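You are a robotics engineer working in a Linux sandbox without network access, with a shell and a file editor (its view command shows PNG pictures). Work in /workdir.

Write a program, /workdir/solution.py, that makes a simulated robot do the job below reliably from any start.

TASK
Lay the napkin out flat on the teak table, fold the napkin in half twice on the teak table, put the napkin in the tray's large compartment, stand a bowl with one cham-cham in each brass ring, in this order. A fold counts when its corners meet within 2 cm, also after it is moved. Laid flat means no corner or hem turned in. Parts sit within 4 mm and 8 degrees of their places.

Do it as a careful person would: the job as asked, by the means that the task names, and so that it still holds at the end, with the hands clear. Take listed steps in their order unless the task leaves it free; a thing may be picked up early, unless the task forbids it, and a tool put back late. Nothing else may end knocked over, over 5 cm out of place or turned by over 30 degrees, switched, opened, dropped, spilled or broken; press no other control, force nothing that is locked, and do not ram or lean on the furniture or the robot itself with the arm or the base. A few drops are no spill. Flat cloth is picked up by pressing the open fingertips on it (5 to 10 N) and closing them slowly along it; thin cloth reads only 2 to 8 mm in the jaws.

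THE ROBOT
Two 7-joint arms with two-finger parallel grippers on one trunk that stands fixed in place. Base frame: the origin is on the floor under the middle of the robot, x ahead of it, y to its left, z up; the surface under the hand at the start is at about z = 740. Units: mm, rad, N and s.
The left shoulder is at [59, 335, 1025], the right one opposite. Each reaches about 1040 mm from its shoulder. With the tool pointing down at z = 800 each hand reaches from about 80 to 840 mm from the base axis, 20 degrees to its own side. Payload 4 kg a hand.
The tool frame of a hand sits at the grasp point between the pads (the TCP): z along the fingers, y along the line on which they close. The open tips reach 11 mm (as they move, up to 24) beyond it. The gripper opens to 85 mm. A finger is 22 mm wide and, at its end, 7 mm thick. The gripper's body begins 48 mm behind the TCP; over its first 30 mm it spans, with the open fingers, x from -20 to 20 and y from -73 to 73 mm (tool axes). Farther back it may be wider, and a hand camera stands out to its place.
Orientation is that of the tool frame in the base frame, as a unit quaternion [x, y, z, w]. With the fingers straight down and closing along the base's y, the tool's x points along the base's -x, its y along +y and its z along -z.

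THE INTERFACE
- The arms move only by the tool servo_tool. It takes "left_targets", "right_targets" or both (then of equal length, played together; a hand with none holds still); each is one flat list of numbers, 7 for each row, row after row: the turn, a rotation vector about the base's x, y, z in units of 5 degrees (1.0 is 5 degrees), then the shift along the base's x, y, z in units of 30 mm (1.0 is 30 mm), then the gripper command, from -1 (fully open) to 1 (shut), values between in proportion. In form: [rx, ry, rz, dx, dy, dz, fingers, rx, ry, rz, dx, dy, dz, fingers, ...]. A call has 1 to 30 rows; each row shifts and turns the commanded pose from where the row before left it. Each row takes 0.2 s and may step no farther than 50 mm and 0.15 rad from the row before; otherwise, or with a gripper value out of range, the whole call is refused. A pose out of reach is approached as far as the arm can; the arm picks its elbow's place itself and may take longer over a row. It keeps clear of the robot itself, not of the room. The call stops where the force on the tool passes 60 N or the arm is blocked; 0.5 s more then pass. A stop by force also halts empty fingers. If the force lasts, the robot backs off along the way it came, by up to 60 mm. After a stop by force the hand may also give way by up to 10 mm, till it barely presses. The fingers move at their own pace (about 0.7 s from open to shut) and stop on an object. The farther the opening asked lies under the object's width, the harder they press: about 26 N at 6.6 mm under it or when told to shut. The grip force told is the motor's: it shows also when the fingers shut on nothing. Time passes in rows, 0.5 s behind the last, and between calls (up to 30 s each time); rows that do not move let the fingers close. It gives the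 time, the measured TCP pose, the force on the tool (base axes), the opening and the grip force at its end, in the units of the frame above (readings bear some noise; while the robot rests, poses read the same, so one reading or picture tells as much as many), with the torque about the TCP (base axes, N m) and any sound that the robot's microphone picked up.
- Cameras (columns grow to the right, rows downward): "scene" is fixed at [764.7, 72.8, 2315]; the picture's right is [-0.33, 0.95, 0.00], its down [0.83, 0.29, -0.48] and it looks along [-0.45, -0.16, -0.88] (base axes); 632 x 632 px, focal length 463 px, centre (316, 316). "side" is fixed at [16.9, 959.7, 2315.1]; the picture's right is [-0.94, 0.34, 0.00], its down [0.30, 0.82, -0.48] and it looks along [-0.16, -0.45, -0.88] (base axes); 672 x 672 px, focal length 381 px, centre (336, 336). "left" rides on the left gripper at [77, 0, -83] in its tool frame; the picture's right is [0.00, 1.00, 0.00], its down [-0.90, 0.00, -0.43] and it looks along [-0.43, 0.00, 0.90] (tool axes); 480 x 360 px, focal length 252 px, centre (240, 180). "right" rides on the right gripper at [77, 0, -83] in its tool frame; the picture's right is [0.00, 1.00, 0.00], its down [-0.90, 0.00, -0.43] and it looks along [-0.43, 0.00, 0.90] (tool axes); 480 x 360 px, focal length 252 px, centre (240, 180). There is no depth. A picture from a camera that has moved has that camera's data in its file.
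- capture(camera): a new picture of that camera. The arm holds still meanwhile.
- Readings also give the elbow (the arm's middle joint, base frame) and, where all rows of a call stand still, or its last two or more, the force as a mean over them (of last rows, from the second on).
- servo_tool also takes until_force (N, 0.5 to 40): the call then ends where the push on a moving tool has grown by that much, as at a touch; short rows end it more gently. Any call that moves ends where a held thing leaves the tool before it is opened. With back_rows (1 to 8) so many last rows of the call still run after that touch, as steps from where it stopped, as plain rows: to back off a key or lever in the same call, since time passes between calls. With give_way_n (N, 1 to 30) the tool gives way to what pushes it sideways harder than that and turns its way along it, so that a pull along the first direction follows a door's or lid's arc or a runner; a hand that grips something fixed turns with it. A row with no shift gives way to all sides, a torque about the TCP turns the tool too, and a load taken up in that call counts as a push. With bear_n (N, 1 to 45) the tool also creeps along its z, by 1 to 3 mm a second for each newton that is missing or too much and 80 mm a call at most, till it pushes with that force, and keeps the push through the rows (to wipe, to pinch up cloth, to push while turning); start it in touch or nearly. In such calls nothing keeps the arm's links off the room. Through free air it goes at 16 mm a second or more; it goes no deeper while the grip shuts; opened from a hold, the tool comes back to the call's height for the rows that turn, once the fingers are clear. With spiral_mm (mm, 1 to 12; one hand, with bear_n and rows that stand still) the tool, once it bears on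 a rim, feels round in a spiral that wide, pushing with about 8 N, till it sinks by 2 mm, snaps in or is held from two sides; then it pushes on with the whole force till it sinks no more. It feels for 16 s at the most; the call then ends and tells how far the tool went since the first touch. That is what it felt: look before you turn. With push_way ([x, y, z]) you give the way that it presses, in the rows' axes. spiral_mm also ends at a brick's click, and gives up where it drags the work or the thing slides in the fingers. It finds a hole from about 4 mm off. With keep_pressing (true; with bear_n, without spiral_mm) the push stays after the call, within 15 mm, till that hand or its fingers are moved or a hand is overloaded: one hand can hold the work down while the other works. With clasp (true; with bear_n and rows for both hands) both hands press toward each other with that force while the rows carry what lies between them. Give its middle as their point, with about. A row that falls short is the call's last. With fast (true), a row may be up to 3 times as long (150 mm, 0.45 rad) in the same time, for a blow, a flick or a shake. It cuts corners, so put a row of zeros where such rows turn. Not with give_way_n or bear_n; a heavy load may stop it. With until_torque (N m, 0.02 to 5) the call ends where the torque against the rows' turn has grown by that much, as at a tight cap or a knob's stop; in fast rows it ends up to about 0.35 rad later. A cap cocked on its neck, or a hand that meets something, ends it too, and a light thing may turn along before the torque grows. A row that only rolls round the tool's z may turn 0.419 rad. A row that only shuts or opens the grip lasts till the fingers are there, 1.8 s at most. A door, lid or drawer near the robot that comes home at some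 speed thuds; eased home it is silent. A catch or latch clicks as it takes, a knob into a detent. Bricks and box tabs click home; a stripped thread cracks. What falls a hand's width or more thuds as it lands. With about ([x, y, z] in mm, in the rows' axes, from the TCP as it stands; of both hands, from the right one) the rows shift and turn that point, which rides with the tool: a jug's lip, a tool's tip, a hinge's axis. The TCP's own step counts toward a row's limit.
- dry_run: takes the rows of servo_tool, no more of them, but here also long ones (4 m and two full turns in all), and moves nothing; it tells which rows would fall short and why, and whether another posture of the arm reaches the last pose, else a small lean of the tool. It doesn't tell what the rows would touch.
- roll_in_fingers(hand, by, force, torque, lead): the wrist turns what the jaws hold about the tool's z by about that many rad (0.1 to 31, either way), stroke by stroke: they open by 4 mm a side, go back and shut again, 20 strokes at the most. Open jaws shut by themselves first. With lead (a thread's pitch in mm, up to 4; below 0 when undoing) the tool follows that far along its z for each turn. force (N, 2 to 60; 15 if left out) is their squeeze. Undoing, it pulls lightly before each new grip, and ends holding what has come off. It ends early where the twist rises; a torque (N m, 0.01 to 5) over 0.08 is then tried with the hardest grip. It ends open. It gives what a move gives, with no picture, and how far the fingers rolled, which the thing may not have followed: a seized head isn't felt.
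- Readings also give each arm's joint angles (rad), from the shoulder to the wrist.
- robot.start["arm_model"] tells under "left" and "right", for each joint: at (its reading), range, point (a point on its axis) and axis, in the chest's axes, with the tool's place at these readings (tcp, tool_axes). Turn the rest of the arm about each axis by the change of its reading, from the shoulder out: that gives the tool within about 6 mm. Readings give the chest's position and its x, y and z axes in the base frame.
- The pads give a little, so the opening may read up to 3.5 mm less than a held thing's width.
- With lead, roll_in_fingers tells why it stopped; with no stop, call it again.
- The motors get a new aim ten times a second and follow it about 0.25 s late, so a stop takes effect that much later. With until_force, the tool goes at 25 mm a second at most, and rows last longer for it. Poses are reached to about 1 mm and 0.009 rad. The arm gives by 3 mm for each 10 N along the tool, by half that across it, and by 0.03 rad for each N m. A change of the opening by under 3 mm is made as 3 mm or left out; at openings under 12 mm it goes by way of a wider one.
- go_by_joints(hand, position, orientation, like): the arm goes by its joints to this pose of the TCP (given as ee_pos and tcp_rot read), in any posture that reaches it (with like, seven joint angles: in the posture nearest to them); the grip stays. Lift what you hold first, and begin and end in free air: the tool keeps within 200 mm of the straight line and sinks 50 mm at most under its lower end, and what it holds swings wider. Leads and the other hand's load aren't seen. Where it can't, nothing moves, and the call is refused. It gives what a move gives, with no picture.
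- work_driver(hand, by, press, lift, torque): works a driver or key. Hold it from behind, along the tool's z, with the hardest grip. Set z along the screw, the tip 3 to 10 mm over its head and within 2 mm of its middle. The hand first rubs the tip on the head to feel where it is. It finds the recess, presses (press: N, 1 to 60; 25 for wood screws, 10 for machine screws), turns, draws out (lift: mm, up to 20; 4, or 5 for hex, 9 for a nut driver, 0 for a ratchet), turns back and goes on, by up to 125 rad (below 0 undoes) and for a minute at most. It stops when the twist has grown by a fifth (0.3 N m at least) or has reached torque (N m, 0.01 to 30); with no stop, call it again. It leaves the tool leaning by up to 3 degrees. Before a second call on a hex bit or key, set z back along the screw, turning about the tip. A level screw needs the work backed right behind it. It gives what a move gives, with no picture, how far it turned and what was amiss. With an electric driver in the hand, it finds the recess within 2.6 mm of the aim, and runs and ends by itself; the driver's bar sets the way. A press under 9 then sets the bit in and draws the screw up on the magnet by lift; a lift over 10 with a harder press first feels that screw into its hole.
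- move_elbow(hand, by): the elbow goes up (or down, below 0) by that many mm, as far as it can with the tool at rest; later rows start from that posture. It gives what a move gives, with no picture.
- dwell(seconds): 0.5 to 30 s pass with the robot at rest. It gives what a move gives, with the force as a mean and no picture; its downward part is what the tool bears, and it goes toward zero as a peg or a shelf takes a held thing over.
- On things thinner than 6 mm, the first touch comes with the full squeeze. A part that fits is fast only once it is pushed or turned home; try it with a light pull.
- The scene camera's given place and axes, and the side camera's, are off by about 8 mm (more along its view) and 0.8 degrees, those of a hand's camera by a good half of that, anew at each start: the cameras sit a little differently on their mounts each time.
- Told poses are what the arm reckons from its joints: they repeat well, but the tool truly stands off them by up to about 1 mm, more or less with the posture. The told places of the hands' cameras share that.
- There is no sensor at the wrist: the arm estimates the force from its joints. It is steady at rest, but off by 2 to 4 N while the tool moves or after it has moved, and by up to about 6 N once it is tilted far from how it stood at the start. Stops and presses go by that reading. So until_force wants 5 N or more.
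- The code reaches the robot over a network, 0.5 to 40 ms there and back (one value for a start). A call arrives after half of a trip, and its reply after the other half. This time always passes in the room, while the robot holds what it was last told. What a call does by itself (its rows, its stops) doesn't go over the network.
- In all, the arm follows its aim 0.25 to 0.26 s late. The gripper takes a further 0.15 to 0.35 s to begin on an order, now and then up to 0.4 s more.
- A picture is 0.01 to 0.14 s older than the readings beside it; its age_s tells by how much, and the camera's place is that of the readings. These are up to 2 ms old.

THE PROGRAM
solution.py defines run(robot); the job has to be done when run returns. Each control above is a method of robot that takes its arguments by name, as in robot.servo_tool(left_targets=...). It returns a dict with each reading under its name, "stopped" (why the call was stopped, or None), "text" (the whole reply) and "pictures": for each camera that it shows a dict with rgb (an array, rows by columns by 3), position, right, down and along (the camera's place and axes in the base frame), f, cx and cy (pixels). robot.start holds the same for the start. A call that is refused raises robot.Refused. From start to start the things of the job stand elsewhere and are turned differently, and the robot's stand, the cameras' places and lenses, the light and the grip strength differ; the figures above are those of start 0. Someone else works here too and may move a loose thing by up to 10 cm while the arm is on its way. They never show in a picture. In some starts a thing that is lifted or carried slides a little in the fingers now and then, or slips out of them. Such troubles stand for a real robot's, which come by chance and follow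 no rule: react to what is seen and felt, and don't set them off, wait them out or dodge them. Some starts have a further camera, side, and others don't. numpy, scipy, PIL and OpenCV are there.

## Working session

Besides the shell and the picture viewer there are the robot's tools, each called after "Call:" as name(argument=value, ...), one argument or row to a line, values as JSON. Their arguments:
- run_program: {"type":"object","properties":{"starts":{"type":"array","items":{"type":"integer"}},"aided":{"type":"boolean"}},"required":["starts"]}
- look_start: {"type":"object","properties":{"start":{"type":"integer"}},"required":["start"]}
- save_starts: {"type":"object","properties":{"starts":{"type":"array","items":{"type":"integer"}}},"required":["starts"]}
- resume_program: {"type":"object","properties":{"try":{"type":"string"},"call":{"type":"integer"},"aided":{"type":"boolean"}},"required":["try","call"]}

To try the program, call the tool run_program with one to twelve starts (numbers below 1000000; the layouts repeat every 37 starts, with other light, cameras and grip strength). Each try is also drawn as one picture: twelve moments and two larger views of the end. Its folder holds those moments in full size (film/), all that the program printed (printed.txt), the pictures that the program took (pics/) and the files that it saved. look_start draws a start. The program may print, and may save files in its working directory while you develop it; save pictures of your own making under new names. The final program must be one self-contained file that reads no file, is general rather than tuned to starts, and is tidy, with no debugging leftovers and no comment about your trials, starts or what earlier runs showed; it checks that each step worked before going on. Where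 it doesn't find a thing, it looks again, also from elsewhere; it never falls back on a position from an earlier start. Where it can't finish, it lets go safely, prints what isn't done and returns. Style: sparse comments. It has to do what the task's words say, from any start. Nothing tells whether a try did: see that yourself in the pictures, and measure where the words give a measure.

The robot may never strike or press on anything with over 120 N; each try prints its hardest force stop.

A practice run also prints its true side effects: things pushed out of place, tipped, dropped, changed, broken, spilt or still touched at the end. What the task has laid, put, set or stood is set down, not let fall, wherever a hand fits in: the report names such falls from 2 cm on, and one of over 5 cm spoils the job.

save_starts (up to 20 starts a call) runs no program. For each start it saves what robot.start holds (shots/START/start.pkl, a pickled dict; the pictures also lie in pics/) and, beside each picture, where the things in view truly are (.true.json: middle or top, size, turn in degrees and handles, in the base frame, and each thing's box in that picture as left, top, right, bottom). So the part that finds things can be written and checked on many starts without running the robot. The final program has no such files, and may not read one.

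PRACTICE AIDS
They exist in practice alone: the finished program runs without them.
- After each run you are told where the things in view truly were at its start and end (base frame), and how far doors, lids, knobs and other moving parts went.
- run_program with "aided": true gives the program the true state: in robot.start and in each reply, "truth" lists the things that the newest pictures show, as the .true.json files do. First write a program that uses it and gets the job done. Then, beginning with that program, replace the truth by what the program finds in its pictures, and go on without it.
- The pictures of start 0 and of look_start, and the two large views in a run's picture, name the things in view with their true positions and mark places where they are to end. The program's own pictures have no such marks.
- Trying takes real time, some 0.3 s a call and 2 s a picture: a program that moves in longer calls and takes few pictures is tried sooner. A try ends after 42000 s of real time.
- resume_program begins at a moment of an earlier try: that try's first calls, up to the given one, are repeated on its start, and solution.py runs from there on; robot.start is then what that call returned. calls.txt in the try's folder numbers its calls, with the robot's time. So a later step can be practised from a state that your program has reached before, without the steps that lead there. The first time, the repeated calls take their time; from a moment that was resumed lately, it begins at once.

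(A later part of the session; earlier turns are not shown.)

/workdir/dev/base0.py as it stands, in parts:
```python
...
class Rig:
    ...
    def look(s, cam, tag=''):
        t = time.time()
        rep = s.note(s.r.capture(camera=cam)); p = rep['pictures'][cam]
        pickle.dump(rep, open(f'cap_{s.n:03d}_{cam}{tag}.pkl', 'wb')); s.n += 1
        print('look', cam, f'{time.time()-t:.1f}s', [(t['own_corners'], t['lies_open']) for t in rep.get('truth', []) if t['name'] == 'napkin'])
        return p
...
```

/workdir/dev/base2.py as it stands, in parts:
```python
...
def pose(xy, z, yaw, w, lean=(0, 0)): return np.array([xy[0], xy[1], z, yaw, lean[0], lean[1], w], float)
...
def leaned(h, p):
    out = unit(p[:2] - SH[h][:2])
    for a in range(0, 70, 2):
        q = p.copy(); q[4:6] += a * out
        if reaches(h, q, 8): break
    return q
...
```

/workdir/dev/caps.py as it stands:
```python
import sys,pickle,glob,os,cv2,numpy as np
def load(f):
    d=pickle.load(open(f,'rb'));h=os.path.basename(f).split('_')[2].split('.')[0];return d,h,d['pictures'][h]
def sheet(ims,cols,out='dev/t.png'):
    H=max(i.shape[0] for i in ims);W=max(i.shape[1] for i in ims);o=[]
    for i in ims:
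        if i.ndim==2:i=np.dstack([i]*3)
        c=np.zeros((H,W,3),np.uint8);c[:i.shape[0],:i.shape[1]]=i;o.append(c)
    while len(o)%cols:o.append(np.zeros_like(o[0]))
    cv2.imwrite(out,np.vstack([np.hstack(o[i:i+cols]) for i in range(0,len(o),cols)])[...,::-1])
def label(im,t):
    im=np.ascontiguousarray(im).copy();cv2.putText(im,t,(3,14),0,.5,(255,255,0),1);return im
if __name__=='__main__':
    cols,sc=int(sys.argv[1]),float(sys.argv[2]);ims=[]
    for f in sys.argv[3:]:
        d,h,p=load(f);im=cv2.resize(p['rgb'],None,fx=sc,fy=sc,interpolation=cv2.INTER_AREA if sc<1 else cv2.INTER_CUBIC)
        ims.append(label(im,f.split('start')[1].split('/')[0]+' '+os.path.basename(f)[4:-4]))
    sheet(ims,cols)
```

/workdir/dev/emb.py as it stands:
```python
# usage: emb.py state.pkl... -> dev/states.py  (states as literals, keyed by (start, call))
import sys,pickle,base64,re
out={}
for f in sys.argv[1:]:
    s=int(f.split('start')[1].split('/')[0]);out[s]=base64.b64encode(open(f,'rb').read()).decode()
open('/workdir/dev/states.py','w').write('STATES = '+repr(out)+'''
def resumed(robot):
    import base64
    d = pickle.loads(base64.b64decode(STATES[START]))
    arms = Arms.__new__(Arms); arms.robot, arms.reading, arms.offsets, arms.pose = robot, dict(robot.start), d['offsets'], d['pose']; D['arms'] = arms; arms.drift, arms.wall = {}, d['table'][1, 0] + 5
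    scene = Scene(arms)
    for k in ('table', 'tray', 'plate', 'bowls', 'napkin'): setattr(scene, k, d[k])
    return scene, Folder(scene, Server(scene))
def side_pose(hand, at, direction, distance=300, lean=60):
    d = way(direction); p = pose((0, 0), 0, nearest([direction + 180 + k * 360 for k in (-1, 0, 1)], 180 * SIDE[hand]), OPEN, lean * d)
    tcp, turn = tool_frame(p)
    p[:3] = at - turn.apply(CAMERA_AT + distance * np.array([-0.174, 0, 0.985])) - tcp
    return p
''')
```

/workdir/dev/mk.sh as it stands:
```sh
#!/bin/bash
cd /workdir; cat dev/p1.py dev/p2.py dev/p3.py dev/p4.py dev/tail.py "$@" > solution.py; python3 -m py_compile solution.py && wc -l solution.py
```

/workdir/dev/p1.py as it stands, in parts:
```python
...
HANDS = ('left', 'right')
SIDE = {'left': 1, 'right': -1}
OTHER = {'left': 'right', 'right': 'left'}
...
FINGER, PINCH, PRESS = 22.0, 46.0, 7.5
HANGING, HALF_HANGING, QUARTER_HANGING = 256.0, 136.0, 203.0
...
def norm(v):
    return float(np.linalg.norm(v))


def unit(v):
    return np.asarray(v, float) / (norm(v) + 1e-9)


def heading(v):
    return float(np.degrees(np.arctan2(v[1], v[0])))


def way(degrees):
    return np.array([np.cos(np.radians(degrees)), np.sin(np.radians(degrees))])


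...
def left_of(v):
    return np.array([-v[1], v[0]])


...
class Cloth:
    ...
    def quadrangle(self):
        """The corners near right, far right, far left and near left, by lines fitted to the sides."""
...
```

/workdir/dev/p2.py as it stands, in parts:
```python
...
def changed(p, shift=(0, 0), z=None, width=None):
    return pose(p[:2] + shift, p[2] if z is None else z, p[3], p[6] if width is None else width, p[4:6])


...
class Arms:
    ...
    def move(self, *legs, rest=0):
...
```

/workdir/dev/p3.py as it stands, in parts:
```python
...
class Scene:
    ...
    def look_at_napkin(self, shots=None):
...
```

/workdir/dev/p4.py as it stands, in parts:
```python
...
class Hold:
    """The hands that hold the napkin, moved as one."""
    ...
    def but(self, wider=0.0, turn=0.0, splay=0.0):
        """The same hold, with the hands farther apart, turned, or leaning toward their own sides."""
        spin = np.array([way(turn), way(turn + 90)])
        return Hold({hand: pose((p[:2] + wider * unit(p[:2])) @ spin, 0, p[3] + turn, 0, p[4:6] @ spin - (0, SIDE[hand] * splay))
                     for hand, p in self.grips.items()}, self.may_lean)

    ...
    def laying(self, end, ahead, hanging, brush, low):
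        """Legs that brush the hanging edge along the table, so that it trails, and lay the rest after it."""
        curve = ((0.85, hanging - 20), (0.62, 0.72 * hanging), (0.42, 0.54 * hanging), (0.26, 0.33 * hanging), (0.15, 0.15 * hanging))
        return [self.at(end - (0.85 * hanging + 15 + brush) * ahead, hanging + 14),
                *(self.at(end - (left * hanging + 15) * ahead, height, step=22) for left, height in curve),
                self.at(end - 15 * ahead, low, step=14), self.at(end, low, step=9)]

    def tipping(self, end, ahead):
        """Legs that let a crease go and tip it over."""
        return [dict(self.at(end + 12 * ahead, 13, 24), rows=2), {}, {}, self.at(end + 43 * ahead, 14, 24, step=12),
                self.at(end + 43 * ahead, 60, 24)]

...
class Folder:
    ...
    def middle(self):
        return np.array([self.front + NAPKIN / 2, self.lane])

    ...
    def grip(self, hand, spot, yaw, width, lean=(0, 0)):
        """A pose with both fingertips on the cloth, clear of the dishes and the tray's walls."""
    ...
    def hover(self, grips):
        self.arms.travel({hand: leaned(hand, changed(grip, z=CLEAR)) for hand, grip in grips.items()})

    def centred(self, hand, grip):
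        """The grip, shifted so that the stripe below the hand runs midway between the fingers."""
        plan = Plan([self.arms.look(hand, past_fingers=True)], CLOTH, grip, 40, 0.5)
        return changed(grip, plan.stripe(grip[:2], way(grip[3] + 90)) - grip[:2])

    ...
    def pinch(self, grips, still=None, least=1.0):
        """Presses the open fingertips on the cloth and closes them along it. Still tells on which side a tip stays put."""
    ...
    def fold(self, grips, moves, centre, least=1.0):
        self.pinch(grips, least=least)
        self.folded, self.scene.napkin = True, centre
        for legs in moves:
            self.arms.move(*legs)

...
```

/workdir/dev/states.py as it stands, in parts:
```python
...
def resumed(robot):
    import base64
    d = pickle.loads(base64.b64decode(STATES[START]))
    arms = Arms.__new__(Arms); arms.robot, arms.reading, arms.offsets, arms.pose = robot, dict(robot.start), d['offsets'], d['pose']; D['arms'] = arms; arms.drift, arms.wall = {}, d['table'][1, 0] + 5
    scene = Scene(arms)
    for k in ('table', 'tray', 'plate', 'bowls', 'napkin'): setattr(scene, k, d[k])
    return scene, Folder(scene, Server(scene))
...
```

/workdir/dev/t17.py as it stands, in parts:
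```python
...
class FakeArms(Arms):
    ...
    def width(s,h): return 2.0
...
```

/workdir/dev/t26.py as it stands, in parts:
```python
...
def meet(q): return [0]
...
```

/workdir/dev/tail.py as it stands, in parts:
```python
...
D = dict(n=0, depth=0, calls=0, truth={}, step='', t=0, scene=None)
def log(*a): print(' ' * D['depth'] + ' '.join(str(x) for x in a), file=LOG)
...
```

```bash
cd /workdir && cat > dev/xf.py <<'E'
def true_corners(robot):
    rep = robot.r.capture(camera='scene'); D['calls'] += 1
    t = [t for t in rep.get('truth', []) if t['name'] == 'napkin']
    return np.array(t[0]['own_corners'], float) if t else np.full((4, 3), 0.0)
def told(f, what, pics=False):
    K = true_corners(f.arms.robot)
    log('RESULT', what, 'meet', meet(K), 'x', K[:, 0].round(), 'y', K[:, 1].round(), 'z', (K[:, 2] - 740).round(), 'w', [D['arms'].width(h) for h in HANDS])
    if pics:
        for h in HANDS: f.arms.look(h)
    return K
def save_state(f, name):
    pickle.dump(dict(offsets=f.arms.offsets, pose=f.arms.pose, **{x: getattr(f.scene, x) for x in ('table', 'tray', 'plate', 'bowls', 'napkin')}), open(f"state_{D['calls']}_{name}.pkl", 'wb'))
def halving(self, hold, skew, turn, brush):
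    ahead, end = way(-90), np.array([self.middle[0], self.lane - 70])
    lift = hold.at(hold.centre, HALF_HANGING + 28, step=20)
    turned = [hold.but(turn=done * (turn - skew), splay=14 * done) for done in (0.33, 0.67, 1)]
    start = end - (0.85 * HALF_HANGING + 15 + brush) * ahead
    swing = [h.at(hold.centre + (k + 1) / 3 * (start - hold.centre), HALF_HANGING + 28, step=20) for k, h in enumerate(turned)]
    return [lift, *swing, {'rows': 4}, *turned[-1].laying(end, ahead, HALF_HANGING, brush, 13)], turned[-1].tipping(end, ahead)
def fold_first(self, cloth):
    near_right, far_right, far_left, near_left = cloth.quadrangle()
    along = unit(far_right + far_left - near_right - near_left)
    middles = {'left': (near_left + far_left) / 2, 'right': (near_right + far_right) / 2}
    grips = {}
    for hand, side in SIDE.items():
        yaw = heading(along) + 90 * side
        grips[hand] = self.grip(hand, middles[hand] - 15 * way(yaw), yaw, PINCH)
    self.hover(grips)
    grips = {hand: self.centred(hand, grip) for hand, grip in grips.items()}
    turn = 90 if self.lane > -150 else -90
    self.fold(grips, halving(self, Hold(grips), heading(along), turn, 90), np.array([self.middle[0], self.lane]))
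def end_grips(self, cloth, W=42, s0=3, insets=(22, 14), tilt=20):
    near_right, far_right, far_left, near_left = cloth.quadrangle()
    along = unit(far_right + far_left - near_right - near_left); grips = {}
    for hand, corner, inset in (('right', near_right, insets[0]), ('left', near_left, insets[1])):
        inward = -SIDE[hand] * left_of(along)
        spot = corner + (inset + FINGER / 2 * np.cos(np.radians(tilt))) * inward + (s0 + W / 2) * along
        grips[hand] = self.grip(hand, spot, heading(along) + 270 * SIDE[hand], W, tilt * inward)
    return grips, along
def flip(self, cloth, W=42, s0=3, insets=(22, 14), tilt=20, pitch=0, over=0, release=None):
    near_right, far_right, far_left, near_left = q = cloth.quadrangle()
    grips, along = end_grips(self, cloth, W, s0, insets, tilt)
    log('GRIPS', grips, 'quad', q.round().tolist())
    self.hover(grips)
    self.pinch(grips, {hand: along for hand in HANDS})
    told(self, 'pinched', True)
    held = {hand: self.arms.pose[hand] for hand in HANDS}
    travel = {'right': norm(far_right - near_right), 'left': norm(far_left - near_left)}
    def at(done, height, beyond=0, width=0, step=18):
        leg = {'step': step}
        for hand, p in held.items():
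            p = changed(p, (done * (travel[hand] - 2 * (s0 + W) + over) + beyond) * along, grips[hand][2] + height, width)
            p[4:6] -= done * pitch * along
            leg[hand] = leaned(hand, p)
        return leg
    self.arms.move(at(0.09, 50), at(0.26, 86), at(0.5, 104)); told(self, 'top', True)
    self.arms.move(at(0.72, 88), at(0.89, 52), at(0.97, 22, step=12), at(1, 8, step=8), rest=1); told(self, 'down', True)
    self.scene.napkin = q[1:3].mean(0) - 78 * along
    if release: return release(at)
    self.arms.move(dict(at(1, 10, 6, 30), rows=2), {}, {}); told(self, 'open', True)
    self.arms.move(at(1, 14, 30, 30, step=8), at(1, 24, 52, 30, step=8), at(1, 60, 60, 30)); told(self, 'off', True)
E
cat > dev/x30.py <<'E'
def trial(robot):
    scene, f = resumed(robot)
    fold_first(f, scene.look_at_napkin()); cloth = scene.look_at_napkin(); told(f, 'strip'); save_state(f, 'flip')
    flip(f, cloth); cloth = scene.look_at_napkin(); told(f, 'quarter'); save_state(f, 'stow')
E
python3 dev/emb.py runs/076_start697/state_34_fold_first.pkl runs/076_start673/state_52_fold_first.pkl && dev/mk.sh dev/states.py dev/xf.py dev/x30.py; sed -n 30,40p runs/076_start697/calls.txt | cut -c1-150
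```

```text
1634 solution.py
30 57.8 s servo_tool
31 58.5 s servo_tool
32 61.6 s servo_tool
33 61.6 s capture
34 61.6 s capture
35 63.5 s servo_tool
36 63.5 s capture
37 63.5 s capture
38 64.9 s servo_tool
39 66.4 s servo_tool
40 75.3 s servo_tool
```

Call:
resume_program(
  try="076_start697",
  call=34,
  aided=true,
)

```text
start 697: the program ran to its end; ended at 92 s after 19 calls; force stops 0; side effects: none; picture: runs/077_start697/film.png
truly, at the start (base frame, mm): napkin middle [498.0, -52.0, 763.0], its own corners [[601.0, -88.0, 741.0], [538.0, -1.0, 741.0], [491.0, 64.0, 752.0], [403.0, -151.0, 741.0]], 30% lying open; teak table top [633.0, -42.0, 740.0], turned 90.0 degrees; tray's large compartment top [584.0, -350.0, 744.0], turned 90.0 degrees; steel katori bowl middle [430.0, 264.0, 754.0], turned 78.0 degrees; coconut cham-cham middle [623.0, 295.0, 755.0], turned 173.0 degrees; steel katori bowl middle [445.0, 149.0, 754.0], turned 6.0 degrees; coconut cham-cham middle [615.0, 241.0, 755.0], turned 173.0 degrees; sweets plate middle [619.0, 268.0, 748.0], turned 83.0 degrees; teal tray middle [533.0, -350.0, 749.0], turned -90.0 degrees; large brass crown middle [555.0, 555.0, 747.0], turned -90.0 degrees; chrome bezel middle [665.0, 522.0, 743.0], turned -90.0 degrees
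truly, at the end (base frame, mm): napkin middle [511.0, -94.0, 742.0], its own corners [[668.0, -5.0, 741.0], [359.0, -22.0, 741.0], [341.0, -54.0, 744.0], [651.0, -10.0, 741.0]], 52% lying open; teak table top [633.0, -42.0, 740.0], turned 90.0 degrees; tray's large compartment top [584.0, -350.0, 744.0], turned 90.0 degrees; steel katori bowl middle [430.0, 264.0, 754.0], turned 78.0 degrees; coconut cham-cham middle [623.0, 295.0, 755.0], turned 173.0 degrees; steel katori bowl middle [445.0, 149.0, 754.0], turned 6.0 degrees; coconut cham-cham middle [615.0, 241.0, 755.0], turned 173.0 degrees; teal tray middle [533.0, -350.0, 749.0], turned -90.0 degrees; sweets plate middle [619.0, 268.0, 748.0], turned 83.0 degrees
EXC Trouble('the fingers have no room')
```

```bash
cd /workdir; cut -c1-260 runs/077_start697/log.txt; python3 dev/f3.py 2 450 '.*' 'runs/077_start697'
```

```text
> look_at_napkin
 #1 servo 62.5 l [533.   78.2 985.2] F[-1.6  1.7 -1. ] w84.8/0.1 r [ 534.  -234.1  984.8] F[-0.6  1.1 -0.6] w85.3/0.1  
 #2 cap_000_left_look_at_napkin.pkl
 #3 cap_001_right_look_at_napkin.pkl
= cloth [532.4 -77.5] area 1.016 True flat True rect [313.5 326.1] quad [[374, -223], [684, -242], [695, 66], [377, 87]] [([374, -223], 0.88, 0.88), ([684, -245], 0.88, 0.78), ([691, 63], 0.84, 0.74), ([377, 87], 0.96, 0.87)]
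= TRUE [[684, -244, 741], [694, 64, 741], [382, 88, 741], [373, -224, 741]] 0.98 748.0 meet [308, 313, 312, 312, 449, 431]
#4 servo 64.5 l [535.4  61.2 861.2] F[-1.6  1.6  0.1] w46.0/0.1 r [ 530.  -217.3  861.9] F[-1.   0.4  0.6] w45.5/0.1  
> centred left [535.3  61.4 741.4  86.5   0.    0.   46. ]
 #5 cap_002_left_centred.pkl
= [533.5  61.5 741.4  86.5   0.    0.   46. ]
> centred right [ 529.8 -217.5  741.4  -93.5    0.     0.    46. ]
 #6 cap_003_right_centred.pkl
= [ 523.8 -217.1  741.4  -93.5    0.     0.    46. ]
> pinch {'left': array([533.5,  61.5, 741.4,  86.5,   0. ,   0. ,  46. ]), 'right': array([ 523.8, -217.1,  741.4,  -93.5,    0. ,    0. ,   46. ])}
 #7 servo 65.8 l [534.1  62.1 789.1] F[-1.1  0.5 -1.8] w46.0/0.1 r [ 522.6 -217.2  789.5] F[ 1.   1.  -1.4] w45.5/0.1  
 #8 servo 67.3 l [533.7  61.  762.9] F[-1.8  1.8  3.2] w46.3/0.7 r [ 524.9 -216.9  762.2] F[-2.   1.5  5.2] w46.0/0.5  
 #9 servo 72.9 l [534.8  60.6 765.4] F[-0.9  1.1  3.9] w2.3/25.8 r [ 525.2 -216.9  765. ] F[-0.6  1.8  2.7] w2.1/26.4  
 #10 servo 73.8 l [533.5  61.  770.3] F[-0.6  1.4 -1.2] w2.3/25.7 r [ 524.8 -216.9  770.4] F[ 0.9  0.9 -0.6] w2.1/26.1  
 #11 servo 74.7 l [533.4  60.7 787.7] F[-1.5  0.5 -0.5] w2.1/25.4 r [ 524.6 -217.2  787.4] F[-1.6  0.2 -0.9] w2.1/26.2  
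#12 servo 81.2 l [386.9  81.8 931.3] F[ 1.2  0.8 -0.6] w2.3/26.0 r [665.2  77.6 931.1] F[-0.5 -0.3  0.9] w2.1/25.7  
#13 servo 85.3 l [ 386.2 -139.   780.4] F[ 0.9  1.5 -0.8] w2.3/25.7 r [ 665.7 -142.4  780.7] F[-1.1  0.7 -0.2] w2.1/25.7  
#14 servo 87.6 l [ 385.7 -181.5  830.6] F[-0.6  0.5 -1.5] w24.4/0.1 r [ 665.6 -185.1  830.7] F[0.4 0.1 0. ] w23.9/0.1  
> look_at_napkin
 #15 servo 88.5 l [ 386.5 -182.2  864.6] F[-1.   2.1 -0.3] w24.4/0.1 r [ 666.2 -185.4  864.3] F[-0.4 -0.5 -1.4] w23.9/0.0  
 #16 servo 91.6 l [525.9  86.1 985.3] F[-0.9  1.3 -0.3] w85.3/0.1 r [ 526.6 -226.8  984.7] F[-1.4  0.9 -1.1] w85.3/0.0  
 #17 cap_004_left_look_at_napkin.pkl
 #18 cap_005_right_look_at_napkin.pkl
= cloth [509.2 -91.3] area 0.526 True flat False rect [165.9 334.1] quad [[361, -183], [674, -156], [666, -4], [339, -21]] [([366, -188], 0.78, 0.09), ([397, -183], 0.36, 0.18), ([674, -162], 0.99, 0.54), ([667, -5], 0.97, 0.76), ([354, -26], 0.78, 0.86), ([33
= TRUE [[668, -5, 741], [359, -22, 741], [341, -54, 744], [651, -10, 741]] 0.52 763.0 meet [309, 37, 313, 18, 331, 292]
RESULT strip meet [309, 37, 313, 18, 331, 292] x [668. 359. 341. 651.] y [ -5. -22. -54. -10.] z [1. 1. 4. 1.] w [85.3, 85.3]
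Traceback (most recent call last):
  File "solution.py", line 1554, in run
    try: globals().get('trial', _run)(Proxy(robot))
         ~~~~~~~~~~~~~~~~~~~~~~~~~~~~^^^^^^^^^^^^^^
  File "solution.py", line 1634, in trial
    flip(f, cloth); cloth = scene.look_at_napkin(); told(f, 'quarter'); save_state(f, 'stow')
    ~~~~^^^^^^^^^^
  File "solution.py", line 1611, in flip
    grips, along = end_grips(self, cloth, W, s0, insets, tilt)
                   ~~~~~~~~~^^^^^^^^^^^^^^^^^^^^^^^^^^^^^^^^^^
  File "solution.py", line 1607, in end_grips
    grips[hand] = self.grip(hand, spot, heading(along) + 270 * SIDE[hand], W, tilt * inward)
                  ~~~~~~~~~^^^^^^^^^^^^^^^^^^^^^^^^^^^^^^^^^^^^^^^^^^^^^^^^^^^^^^^^^^^^^^^^^
  File "solution.py", line 1107, in grip
    raise Trouble('the fingers have no room')
<run_path>.Trouble: the fingers have no room

real 123
```

View /workdir/dev/t.png

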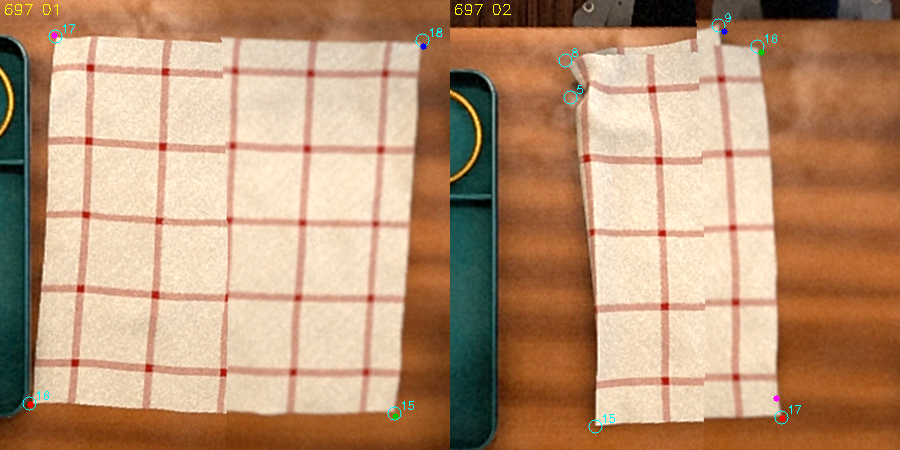

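```bash
cd /workdir && for d in runs/076*; do echo -n "$d "; grep -A200 "> fold_first" $d/log.txt | grep -m1 "= TRUE" | cut -c1-170; done; sed -i 's/splay=14 \* done) for done in (0.33, 0.67, 1)\]\n    start/X/; s/hold.but(turn=done \* (turn - skew), splay=14 \* done)/hold.but(turn=done * (turn - skew))/; s/np.array(\[self.middle\[0\], self.lane - 70\])/np.array([self.middle[0] + 15, self.lane - 70])/' dev/xf.py && grep -n "but(\|lane - 70" dev/xf.py && dev/mk.sh dev/states.py dev/xf.py dev/x30.py
```

```text
runs/076_start666 = TRUE [[564, -216, 741], [546, 96, 744], [543, 107, 741], [556, -208, 741]] 0.5 757.0 meet [313, 12, 315, 11, 324, 304]
runs/076_start668 = TRUE [[633, -1, 741], [626, -318, 741], [636, -315, 741], [631, -13, 750]] 0.5 756.0 meet [317, 10, 302, 15, 314, 305]
runs/076_start669 = TRUE [[487, -155, 749], [479, 154, 743], [477, 161, 741], [488, -157, 741]] 0.51 755.0 meet [309, 8, 318, 8, 316, 311]
runs/076_start673 = TRUE [[485, -164, 741], [473, 146, 743], [469, 159, 741], [481, -157, 741]] 0.49 756.0 meet [310, 14, 316, 8, 323, 303]
runs/076_start676 = TRUE [[489, -211, 742], [477, 101, 741], [472, 108, 741], [482, -210, 741]] 0.5 756.0 meet [312, 9, 318, 7, 319, 311]
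runs/076_start679 = TRUE [[705, 128, 741], [694, 439, 741], [682, 456, 741], [702, 143, 741]] 0.5 756.0 meet [311, 21, 314, 15, 329, 296]
runs/076_start682 = TRUE [[592, 150, 741], [610, -166, 741], [617, -173, 743], [601, 131, 754]] 0.51 756.0 meet [317, 10, 305, 25, 324, 297]
runs/076_start687 = TRUE [[675, -422, 741], [679, -411, 743], [696, -103, 741], [690, -109, 741]] 0.5 756.0 meet [12, 308, 8, 313, 320, 302]
runs/076_start688 = TRUE [[651, -323, 741], [652, -316, 742], [655, -6, 743], [653, -9, 741]] 0.5 756.0 meet [7, 310, 4, 314, 317, 307]
runs/076_start689 = TRUE [[667, 36, 741], [662, 348, 741], [661, 355, 741], [662, 39, 741]] 0.49 755.0 meet [312, 7, 316, 6, 319, 309]
runs/076_start691 = TRUE [[484, -214, 741], [476, 98, 741], [470, 107, 741], [478, -204, 741]] 0.5 756.0 meet [312, 11, 311, 12, 321, 302]
runs/076_start697 = TRUE [[562, -226, 741], [547, 86, 743], [541, 96, 742], [554, -218, 741]] 0.5 756.0 meet [312, 12, 314, 11, 323, 304]
14:    ahead, end = way(-90), np.array([self.middle[0] + 15, self.lane - 70])
16:    turned = [hold.but(turn=done * (turn - skew)) for done in (0.33, 0.67, 1)]
1634 solution.py
```

Call:
resume_program(
  try="076_start697",
  call=34,
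  aided=true,
)

```text
start 697: the program ran to its end; ended at 121 s after 30 calls; force stops 0; side effects: gu napkin is still touched; picture: runs/078_start697/film.png
truly, at the start (base frame, mm): napkin middle [498.0, -52.0, 763.0], its own corners [[601.0, -88.0, 741.0], [538.0, -1.0, 741.0], [491.0, 64.0, 752.0], [403.0, -151.0, 741.0]], 30% lying open; teak table top [633.0, -42.0, 740.0], turned 90.0 degrees; tray's large compartment top [584.0, -350.0, 744.0], turned 90.0 degrees; steel katori bowl middle [430.0, 264.0, 754.0], turned 78.0 degrees; coconut cham-cham middle [623.0, 295.0, 755.0], turned 173.0 degrees; steel katori bowl middle [445.0, 149.0, 754.0], turned 6.0 degrees; coconut cham-cham middle [615.0, 241.0, 755.0], turned 173.0 degrees; sweets plate middle [619.0, 268.0, 748.0], turned 83.0 degrees; teal tray middle [533.0, -350.0, 749.0], turned -90.0 degrees; large brass crown middle [555.0, 555.0, 747.0], turned -90.0 degrees; chrome bezel middle [665.0, 522.0, 743.0], turned -90.0 degrees
truly, at the end (base frame, mm): napkin middle [532.0, -84.0, 743.0], its own corners [[688.0, 0.0, 741.0], [391.0, -32.0, 752.0], [364.0, -55.0, 744.0], [672.0, -3.0, 741.0]], 48% lying open; teak table top [633.0, -42.0, 740.0], turned 90.0 degrees; tray's large compartment top [584.0, -350.0, 744.0], turned 90.0 degrees; steel katori bowl middle [430.0, 264.0, 754.0], turned 78.0 degrees; coconut cham-cham middle [623.0, 295.0, 755.0], turned 173.0 degrees; steel katori bowl middle [445.0, 149.0, 754.0], turned 6.0 degrees; coconut cham-cham middle [615.0, 241.0, 755.0], turned 173.0 degrees; teal tray middle [533.0, -350.0, 749.0], turned -90.0 degrees; sweets plate middle [619.0, 268.0, 748.0], turned 83.0 degrees
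EXC Trouble('the fingers do not hold the cloth')
```

```bash
cd /workdir && tail -n +17 runs/078_start697/log.txt | cut -c1-260; python3 dev/f3.py 2 450 '.*' 'runs/078_start697'; cat dev/caps.py | head -30
```

```text
 #9 servo 81.8 l [534.4  59.5 765.7] F[-2.1  1.3  5.5] w6.8/4.3 r [ 524.5 -216.4  764.8] F[0.  1.  5.2] w2.1/25.7  
 #10 servo 82.9 l [534.4  59.5 765.7] F[-2.1  1.2  5.4] w6.8/4.3 r [ 524.5 -216.4  764.8] F[0.  1.  5.3] w2.1/26.3  
 #11 servo 84.0 l [534.3  59.7 765.7] F[-1.1  0.5  4.8] w6.8/3.7 r [ 524.3 -216.4  764.9] F[1.  0.4 3.2] w2.1/25.6  
 #12 servo 85.6 l [534.1  59.6 765.8] F[-1.   1.6  3.2] w2.1/24.3 r [ 523.4 -216.6  764.9] F[-0.9  2.   1.8] w2.1/25.7  
 #13 servo 86.5 l [533.4  60.8 770.2] F[-1.9  0.3  0. ] w2.1/24.5 r [ 523.8 -216.7  770.5] F[ 0.2  0.8 -1.3] w2.1/26.1  
 #14 servo 87.4 l [533.4  60.7 787.1] F[-1.7  0.6 -1.1] w2.1/23.9 r [ 523.1 -216.5  786.8] F[ 0.9  1.8 -2.6] w2.1/25.1  
#15 servo 93.9 l [402.9  75.4 929.6] F[-0.4  1.1 -0.6] w2.1/24.4 r [675.5  80.9 931.1] F[-0.4 -1.7 -0.4] w2.1/25.7  
#16 servo 98.5 l [ 402.3 -145.2  778.2] F[-0.9  1.5 -0.4] w2.1/24.9 r [ 679.7 -136.9  779.1] F[-1.6  2.1 -0.5] w2.1/25.8  
#17 servo 100.9 l [ 402.7 -187.7  825.8] F[-0.6  0.  -1.2] w23.9/0.1 r [ 679.3 -179.9  825.8] F[ 1.5  2.4 -0.8] w23.9/0.0  
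> look_at_napkin
 #18 servo 101.7 l [ 402.5 -188.3  865.2] F[-1.3  1.5 -0.4] w23.9/0.0 r [ 679.6 -179.5  864.6] F[ 1.2  0.5 -1.1] w23.9/0.1  
 #19 servo 104.8 l [526.6  84.9 985.4] F[-1.6  1.2 -1.6] w85.3/0.1 r [ 526.1 -226.4  985.7] F[-1.   0.5 -3. ] w85.3/0.1  
 #20 cap_004_left_look_at_napkin.pkl
 #21 cap_005_right_look_at_napkin.pkl
= cloth [531.7 -79.5] area 0.513 True flat False rect [161.1 332.2] quad [[383, -163], [695, -148], [689, 4], [361, -9]] [([378, -168], 0.95, 0.09), ([696, -153], 0.97, 0.57), ([690, 2], 0.98, 0.75), ([379, -16], 0.55, 0.56), ([360, -44], 0.44, 0.38)]
= TRUE [[691, 2, 741], [379, -14, 742], [363, -33, 743], [676, -1, 741]] 0.51 756.0 meet [312, 25, 315, 15, 330, 297]
RESULT strip meet [312, 25, 315, 15, 330, 297] x [691. 379. 363. 676.] y [  2. -14. -33.  -1.] z [1. 2. 3. 1.] w [85.3, 85.3]
GRIPS {'right': array([ 405.4, -129.5,  745.2, -267.5,   -0.9,   20. ,   42. ]), 'left': array([386. , -32.6, 745.2, 272.5,   0.9, -20. ,  42. ])} quad [[383.0, -163.0], [695.0, -148.0], [689.0, 4.0], [361.0, -9.0]]
#23 servo 111.3 l [386.2 -24.6 860.8] F[-1.8  1.   0. ] w41.1/0.1 r [ 405.9 -138.4  860.6] F[1.2 0.2 0. ] w41.1/0.1  
> pinch {'right': array([ 405.4, -129.5,  745.2, -267.5,   -0.9,   20. ,   42. ]), 'left': array([386. , -32.6, 745.2, 272.5,   0.9, -20. ,  42. ])} {'left': array([1., 0.]), 'right': array([1., 0.])}
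 #24 servo 112.6 l [385.5 -24.6 791.7] F[-1.3  1.3 -1. ] w41.1/0.1 r [ 405.7 -136.9  791.7] F[-1.7 -0.1 -0.4] w41.1/0.1  
 #25 servo 114.1 l [386.8 -25.5 765.8] F[-1.3  2.1  4.4] w41.1/0.6 r [ 405.9 -137.2  764.6] F[0.3 0.8 2.1] w41.1/0.2  
 #26 servo 116.4 l [406.2 -24.4 767.4] F[-3.1  1.1  5. ] w0.0/11.7 r [ 426.4 -137.4  766.2] F[-3.3  1.   7.3] w3.9/7.8  
 #27 servo 117.5 l [406.2 -24.4 767.4] F[-3.   1.2  5. ] w0.0/11.6 r [ 426.4 -137.4  766.2] F[-3.3  0.9  7.3] w3.9/7.6  
 #28 servo 118.6 l [407.4 -24.7 767.3] F[-2.2  0.2  3.3] w0.0/11.9 r [ 426.4 -137.2  766.2] F[-2.5  0.5  5.3] w3.6/6.6  
 #29 servo 119.7 l [407.2 -24.2 767.3] F[-1.4  0.1  1.1] w0.0/12.0 r [ 426.6 -137.   766.4] F[-1.2  1.4  3.5] w3.6/6.9  
 #30 servo 120.6 l [407.1 -23.6 772.8] F[-1.4  0.9 -0.7] w0.0/11.1 r [ 426.9 -136.9  772.2] F[-0.3  1.7 -0.8] w2.9/5.3  
 TROUBLE the fingers do not hold the cloth
Traceback (most recent call last):
  File "solution.py", line 1554, in run
    try: globals().get('trial', _run)(Proxy(robot))
         ~~~~~~~~~~~~~~~~~~~~~~~~~~~~^^^^^^^^^^^^^^
  File "solution.py", line 1634, in trial
    flip(f, cloth); cloth = scene.look_at_napkin(); told(f, 'quarter'); save_state(f, 'stow')
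    ~~~~^^^^^^^^^^
  File "solution.py", line 1614, in flip
    self.pinch(grips, {hand: along for hand in HANDS})
    ~~~~~~~~~~^^^^^^^^^^^^^^^^^^^^^^^^^^^^^^^^^^^^^^^^
  File "solution.py", line 1526, in g
    try: r = f(s, *a, **k)
             ~^^^^^^^^^^^^
  File "solution.py", line 1146, in pinch
    self.check_hold(grips, least)
    ~~~~~~~~~~~~~~~^^^^^^^^^^^^^^
  File "solution.py", line 1151, in check_hold
    raise Trouble('the fingers do not hold the cloth')
<run_path>.Trouble: the fingers do not hold the cloth

real 235
import sys,pickle,glob,os,cv2,numpy as np
def load(f):
    d=pickle.load(open(f,'rb'));h=os.path.basename(f).split('_')[2].split('.')[0];return d,h,d['pictures'][h]
def sheet(ims,cols,out='dev/t.png'):
    H=max(i.shape[0] for i in ims);W=max(i.shape[1] for i in ims);o=[]
    for i in ims:
        if i.ndim==2:i=np.dstack([i]*3)
        c=np.zeros((H,W,3),np.uint8);c[:i.shape[0],:i.shape[1]]=i;o.append(c)
    while len(o)%cols:o.append(np.zeros_like(o[0]))
    cv2.imwrite(out,np.vstack([np.hstack(o[i:i+cols]) for i in range(0,len(o),cols)])[...,::-1])
def label(im,t):
    im=np.ascontiguousarray(im).copy();cv2.putText(im,t,(3,14),0,.5,(255,255,0),1);return im
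if __name__=='__main__':
    cols,sc=int(sys.argv[1]),float(sys.argv[2]);ims=[]
    for f in sys.argv[3:]:
        d,h,p=load(f);im=cv2.resize(p['rgb'],None,fx=sc,fy=sc,interpolation=cv2.INTER_AREA if sc<1 else cv2.INTER_CUBIC)
        ims.append(label(im,f.split('start')[1].split('/')[0]+' '+os.path.basename(f)[4:-4]))
    sheet(ims,cols)
```

View /workdir/dev/t.png

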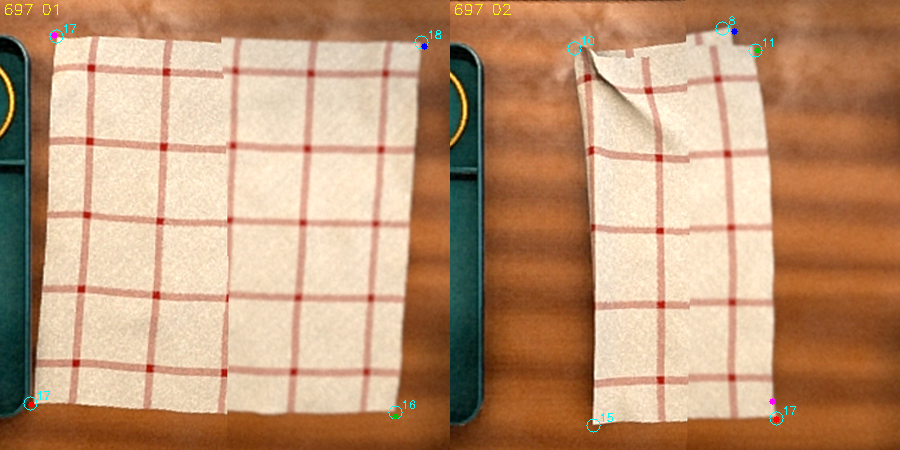

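```bash
cd /workdir; python3 - <<'E'
s=open('/workdir/dev/xf.py').read()
s=s[:s.index('def end_grips')]+'''
def flip(self, cloth, K, W=42, s0=4, insets=(26, 15), tilt=(8, 8), pitch=0, over=0, side=1, far='right', release=None, still=True):
    q = cloth.quadrangle(); near_right, far_right, far_left, near_left = q
    along = -side * unit(near_left + far_left - near_right - far_right); out = side * left_of(along)
    here = K[side * (K[:, 1] - cloth.centre[1]) > 0, :2]; there = K[side * (K[:, 1] - cloth.centre[1]) < 0, :2]
    s_end, hem = (here @ along).min(), (here @ out).min()
    N = (near_left if side > 0 else near_right) @ out
    near = OTHER[far]; grips = {}
    for hand, at, lean, yaw in ((near, N + insets[0], tilt[0] * out, heading(out) + (180 + 180 * SIDE[near] if 0 else 0)), (far, hem - insets[1], -tilt[1] * out, heading(out) + 180 * SIDE[far])):
        s = (s_end if hand == far else (here @ along).mean() - 2) + s0 + W / 2
        grips[hand] = self.grip(hand, at * out + s * along, yaw, W, lean)
    log('GRIPS', grips, 'quad', q.round().tolist())
    self.hover(grips); told(self, 'hover', True)
    self.pinch(grips, {hand: along for hand in HANDS} if still else None)
    told(self, 'pinched', True)
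    held = {hand: self.arms.pose[hand] for hand in HANDS}
    travel = (there @ along).mean() - (here @ along).mean() - 2 * (s0 + W) + over + (not still) * W / 2
    def at(done, height, beyond=0, width=0, step=18):
        leg = {'step': step}
        for hand, p in held.items():
            p = changed(p, (done * travel + beyond) * along, grips[hand][2] + height, width)
            p[4:6] -= done * pitch * along
            leg[hand] = leaned(hand, p)
        return leg
    self.arms.move(at(0.09, 50), at(0.26, 86), at(0.5, 104)); told(self, 'top', True)
    self.arms.move(at(0.72, 88), at(0.89, 52), at(0.97, 22, step=12), at(1, 8, step=8), rest=1); told(self, 'down', True)
    self.scene.napkin = cloth.centre + 78 * along
    if release: return release(at)
    self.arms.move(dict(at(1, 10, 6, 30), rows=2), {}, {}); told(self, 'open', True)
    self.arms.move(at(1, 14, 30, 30, step=8), at(1, 24, 52, 30, step=8), at(1, 60, 60, 30)); told(self, 'off', True)
'''
open('/workdir/dev/xf.py','w').write(s)
E
cat > dev/x30.py <<'E'
def trial(robot):
    scene, f = resumed(robot)
    cloth = scene.look_at_napkin(); K = told(f, 'strip')
    flip(f, cloth, K); cloth = scene.look_at_napkin(); told(f, 'quarter'); save_state(f, 'stow')
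E
python3 dev/emb.py runs/076_start697/state_51_fold_second.pkl runs/076_start673/state_70_fold_second.pkl && dev/mk.sh dev/states.py dev/xf.py dev/x30.py
```

```text
1634 solution.py
```

Call:
resume_program(
  try="076_start697",
  call=51,
  aided=true,
)

```text
start 697: the program ran to its end; ended at 122 s after 39 calls; force stops 0; side effects: none; picture: runs/079_start697/film.png
truly, at the start (base frame, mm): napkin middle [498.0, -52.0, 763.0], its own corners [[601.0, -88.0, 741.0], [538.0, -1.0, 741.0], [491.0, 64.0, 752.0], [403.0, -151.0, 741.0]], 30% lying open; teak table top [633.0, -42.0, 740.0], turned 90.0 degrees; tray's large compartment top [584.0, -350.0, 744.0], turned 90.0 degrees; steel katori bowl middle [430.0, 264.0, 754.0], turned 78.0 degrees; coconut cham-cham middle [623.0, 295.0, 755.0], turned 173.0 degrees; steel katori bowl middle [445.0, 149.0, 754.0], turned 6.0 degrees; coconut cham-cham middle [615.0, 241.0, 755.0], turned 173.0 degrees; sweets plate middle [619.0, 268.0, 748.0], turned 83.0 degrees; teal tray middle [533.0, -350.0, 749.0], turned -90.0 degrees; large brass crown middle [555.0, 555.0, 747.0], turned -90.0 degrees; chrome bezel middle [665.0, 522.0, 743.0], turned -90.0 degrees
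truly, at the end (base frame, mm): napkin middle [480.0, -164.0, 746.0], its own corners [[576.0, -205.0, 741.0], [569.0, -234.0, 741.0], [559.0, -207.0, 756.0], [559.0, -212.0, 741.0]], 25% lying open; teak table top [633.0, -42.0, 740.0], turned 90.0 degrees; tray's large compartment top [584.0, -350.0, 744.0], turned 90.0 degrees; steel katori bowl middle [430.0, 264.0, 754.0], turned 78.0 degrees; coconut cham-cham middle [623.0, 295.0, 755.0], turned 173.0 degrees; steel katori bowl middle [445.0, 149.0, 754.0], turned 6.0 degrees; coconut cham-cham middle [615.0, 241.0, 755.0], turned 173.0 degrees; teal tray middle [533.0, -350.0, 749.0], turned -90.0 degrees; sweets plate middle [619.0, 268.0, 748.0], turned 83.0 degrees
```

```bash
cd /workdir && grep -E "RESULT|GRIPS|servo|TROUBLE|Error" runs/079_start697/log.txt | cut -c1-230; python3 dev/caps.py 4 0.7 $(ls runs/079_start697/cap_* | tail -n +3 | head -12)
```

```text
 #1 servo 94.2 l [478.1  88.2 984.8] F[-3.1  1.1 -0.5] w85.3/0.1 r [ 477.4 -224.6  985.5] F[-1.1  1.  -0.2] w85.3/0.1  
RESULT strip meet [312, 12, 314, 11, 323, 304] x [562. 547. 541. 554.] y [-226.   86.   96. -218.] z [1. 3. 2. 1.] w [85.3, 85.3]
GRIPS {'left': array([414.9,  60.5, 742.9,   3.3,   8. ,   0.5,  42. ]), 'right': array([ 527.5,   70.2,  742.9, -176.7,   -8. ,   -0.5,   42. ])} quad [[407.0, -225.0], [566.0, -224.0], [549.0, 95.0], [388.0, 84.0]]
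#5 servo 98.0 l [412.5  60.3 863. ] F[-1.2  2.1 -0.9] w42.1/0.0 r [530.8  70.6 861.4] F[-1.7  0.  -1.3] w42.1/0.0  
RESULT hover meet [312, 12, 314, 11, 323, 304] x [562. 547. 541. 554.] y [-226.   86.   96. -218.] z [1. 3. 2. 1.] w [42.1, 42.1]
 #9 servo 99.3 l [411.3  60.8 790.2] F[-1.   1.4 -0.7] w42.1/0.1 r [530.3  70.4 791. ] F[ 0.6 -0.1 -2.6] w42.1/0.1  
 #10 servo 100.8 l [412.4  60.1 765. ] F[-1.4  0.5  4.7] w42.4/0.4 r [530.8  70.7 763.9] F[-0.4  0.   2.9] w42.1/0.2  
 #11 servo 103.1 l [413.9  39.1 766.8] F[-1.2  2.7  6.2] w4.4/2.6 r [531.8  49.8 766.5] F[-1.9  1.1  4.1] w3.6/3.6  
 #12 servo 104.2 l [413.9  39.1 766.8] F[-1.2  3.   6.1] w4.4/2.5 r [531.8  49.8 766.5] F[-1.9  1.1  4.1] w3.6/2.6  
 #13 servo 105.8 l [414.   39.1 767. ] F[-1.1  1.9  3.9] w2.1/26.3 r [531.8  49.5 766.5] F[-3.1  1.6  3.8] w2.1/26.2  
 #14 servo 106.7 l [413.3  39.6 771.1] F[-1.3  2.5  0.6] w2.1/26.1 r [531.9  49.6 772.3] F[-2.5  0.4 -0.7] w2.1/25.9  
 #15 servo 107.6 l [413.4  40.1 788.6] F[-0.2  1.1 -0.5] w2.1/25.8 r [532.   49.7 789.2] F[-1.2 -1.2 -2.3] w2.1/25.2  
RESULT pinched meet [274, 31, 271, 17, 271, 275] x [571. 541. 542. 554.] y [-216.   51.   52. -218.] z [ 1. 55. 24.  1.] w [2.1, 2.1]
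#19 servo 110.0 l [419.5 -71.3 870. ] F[-0.7  1.  -0.9] w2.1/26.4 r [538.8 -61.1 871.2] F[ 0.2 -0.4 -0.2] w2.1/25.4  
RESULT top meet [204, 31, 187, 17, 185, 206] x [573. 548. 549. 556.] y [-210.  -60.  -59. -214.] z [  1. 137. 106.   1.] w [2.1, 2.1]
#23 servo 112.9 l [ 426.5 -182.2  776.8] F[0.  2.1 2.3] w2.1/25.9 r [ 544.4 -171.7  775.2] F[-3.1  1.  -0.3] w2.1/25.6  
RESULT down meet [57, 31, 43, 18, 42, 57] x [575. 554. 555. 558.] y [-206. -171. -170. -212.] z [ 1. 41. 10.  1.] w [2.1, 2.1]
#27 servo 114.2 l [ 426.1 -187.   776.3] F[-1.5  2.2 -0.1] w29.9/0.1 r [ 545.3 -177.   776.5] F[-0.4  0.8 -1.5] w29.9/0.0  
RESULT open meet [65, 33, 50, 18, 49, 65] x [575. 553. 553. 558.] y [-206. -167. -164. -212.] z [ 1. 48. 15.  1.] w [29.9, 29.9]
#31 servo 117.1 l [ 428.7 -241.7  826.5] F[-2.1  1.4  0.2] w29.9/0.0 r [ 547.9 -231.3  826.7] F[-1.1  0.8 -0.5] w29.9/0.2  
RESULT off meet [30, 32, 16, 18, 23, 24] x [576. 569. 559. 559.] y [-205. -234. -207. -212.] z [ 1.  1. 16.  1.] w [29.9, 29.9]
 #35 servo 118.0 l [ 428.9 -241.4  864.5] F[-1.4  0.3 -0.4] w29.9/0.1 r [ 548.  -231.5  863.9] F[-0.3  0.  -0.1] w29.9/0.1  
 #36 servo 121.1 l [481.7  11.4 985.8] F[-2.2  0.3 -1. ] w84.8/0.0 r [ 481.4 -301.7  985.2] F[-0.9  0.2 -0.9] w84.8/0.0  
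RESULT quarter meet [30, 32, 16, 18, 23, 24] x [576. 569. 559. 559.] y [-205. -234. -207. -212.] z [ 1.  1. 16.  1.] w [84.8, 84.8]
```

View /workdir/dev/t.png

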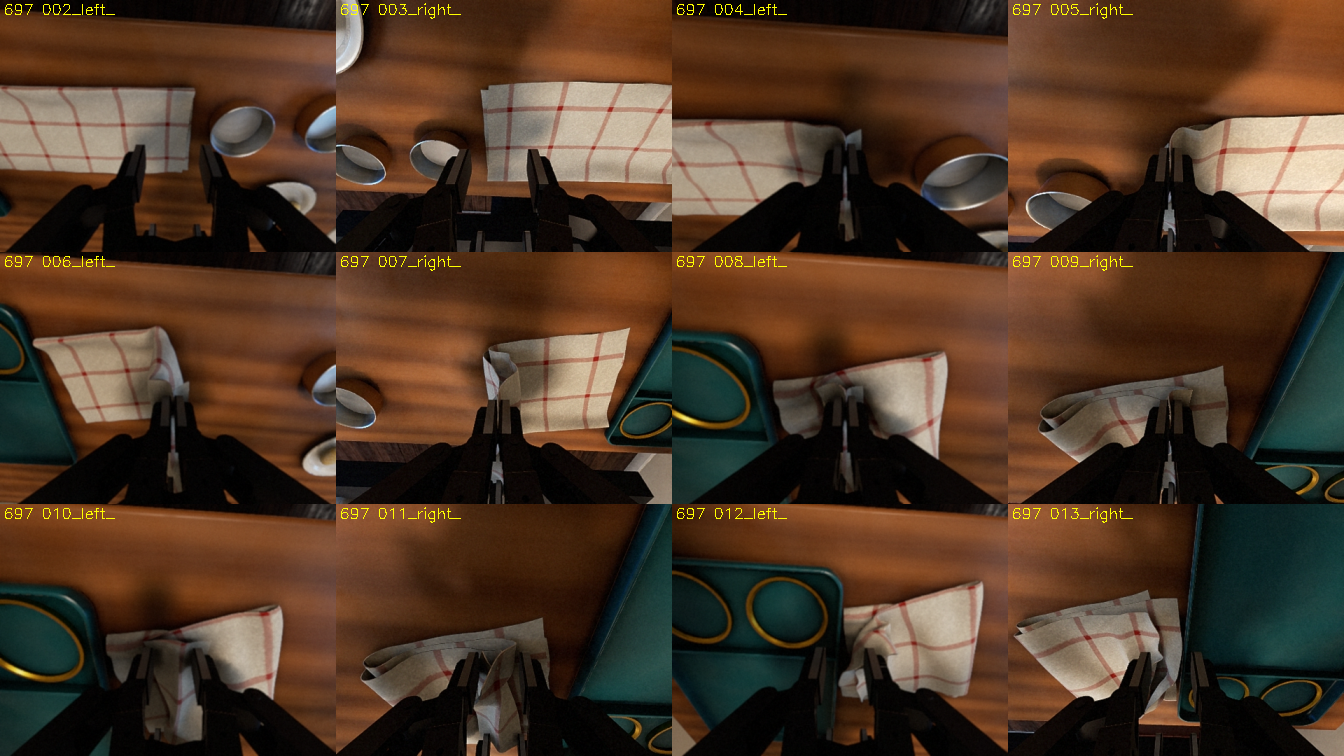

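```bash
cd /workdir; python3 dev/caps.py 2 1.3 $(ls runs/079_start697/cap_* | tail -n 2) && cp dev/t.png dev/t1.png && python3 dev/f3.py 2 500 '.*' 'runs/079_start697'
```

```text
(no output)
```

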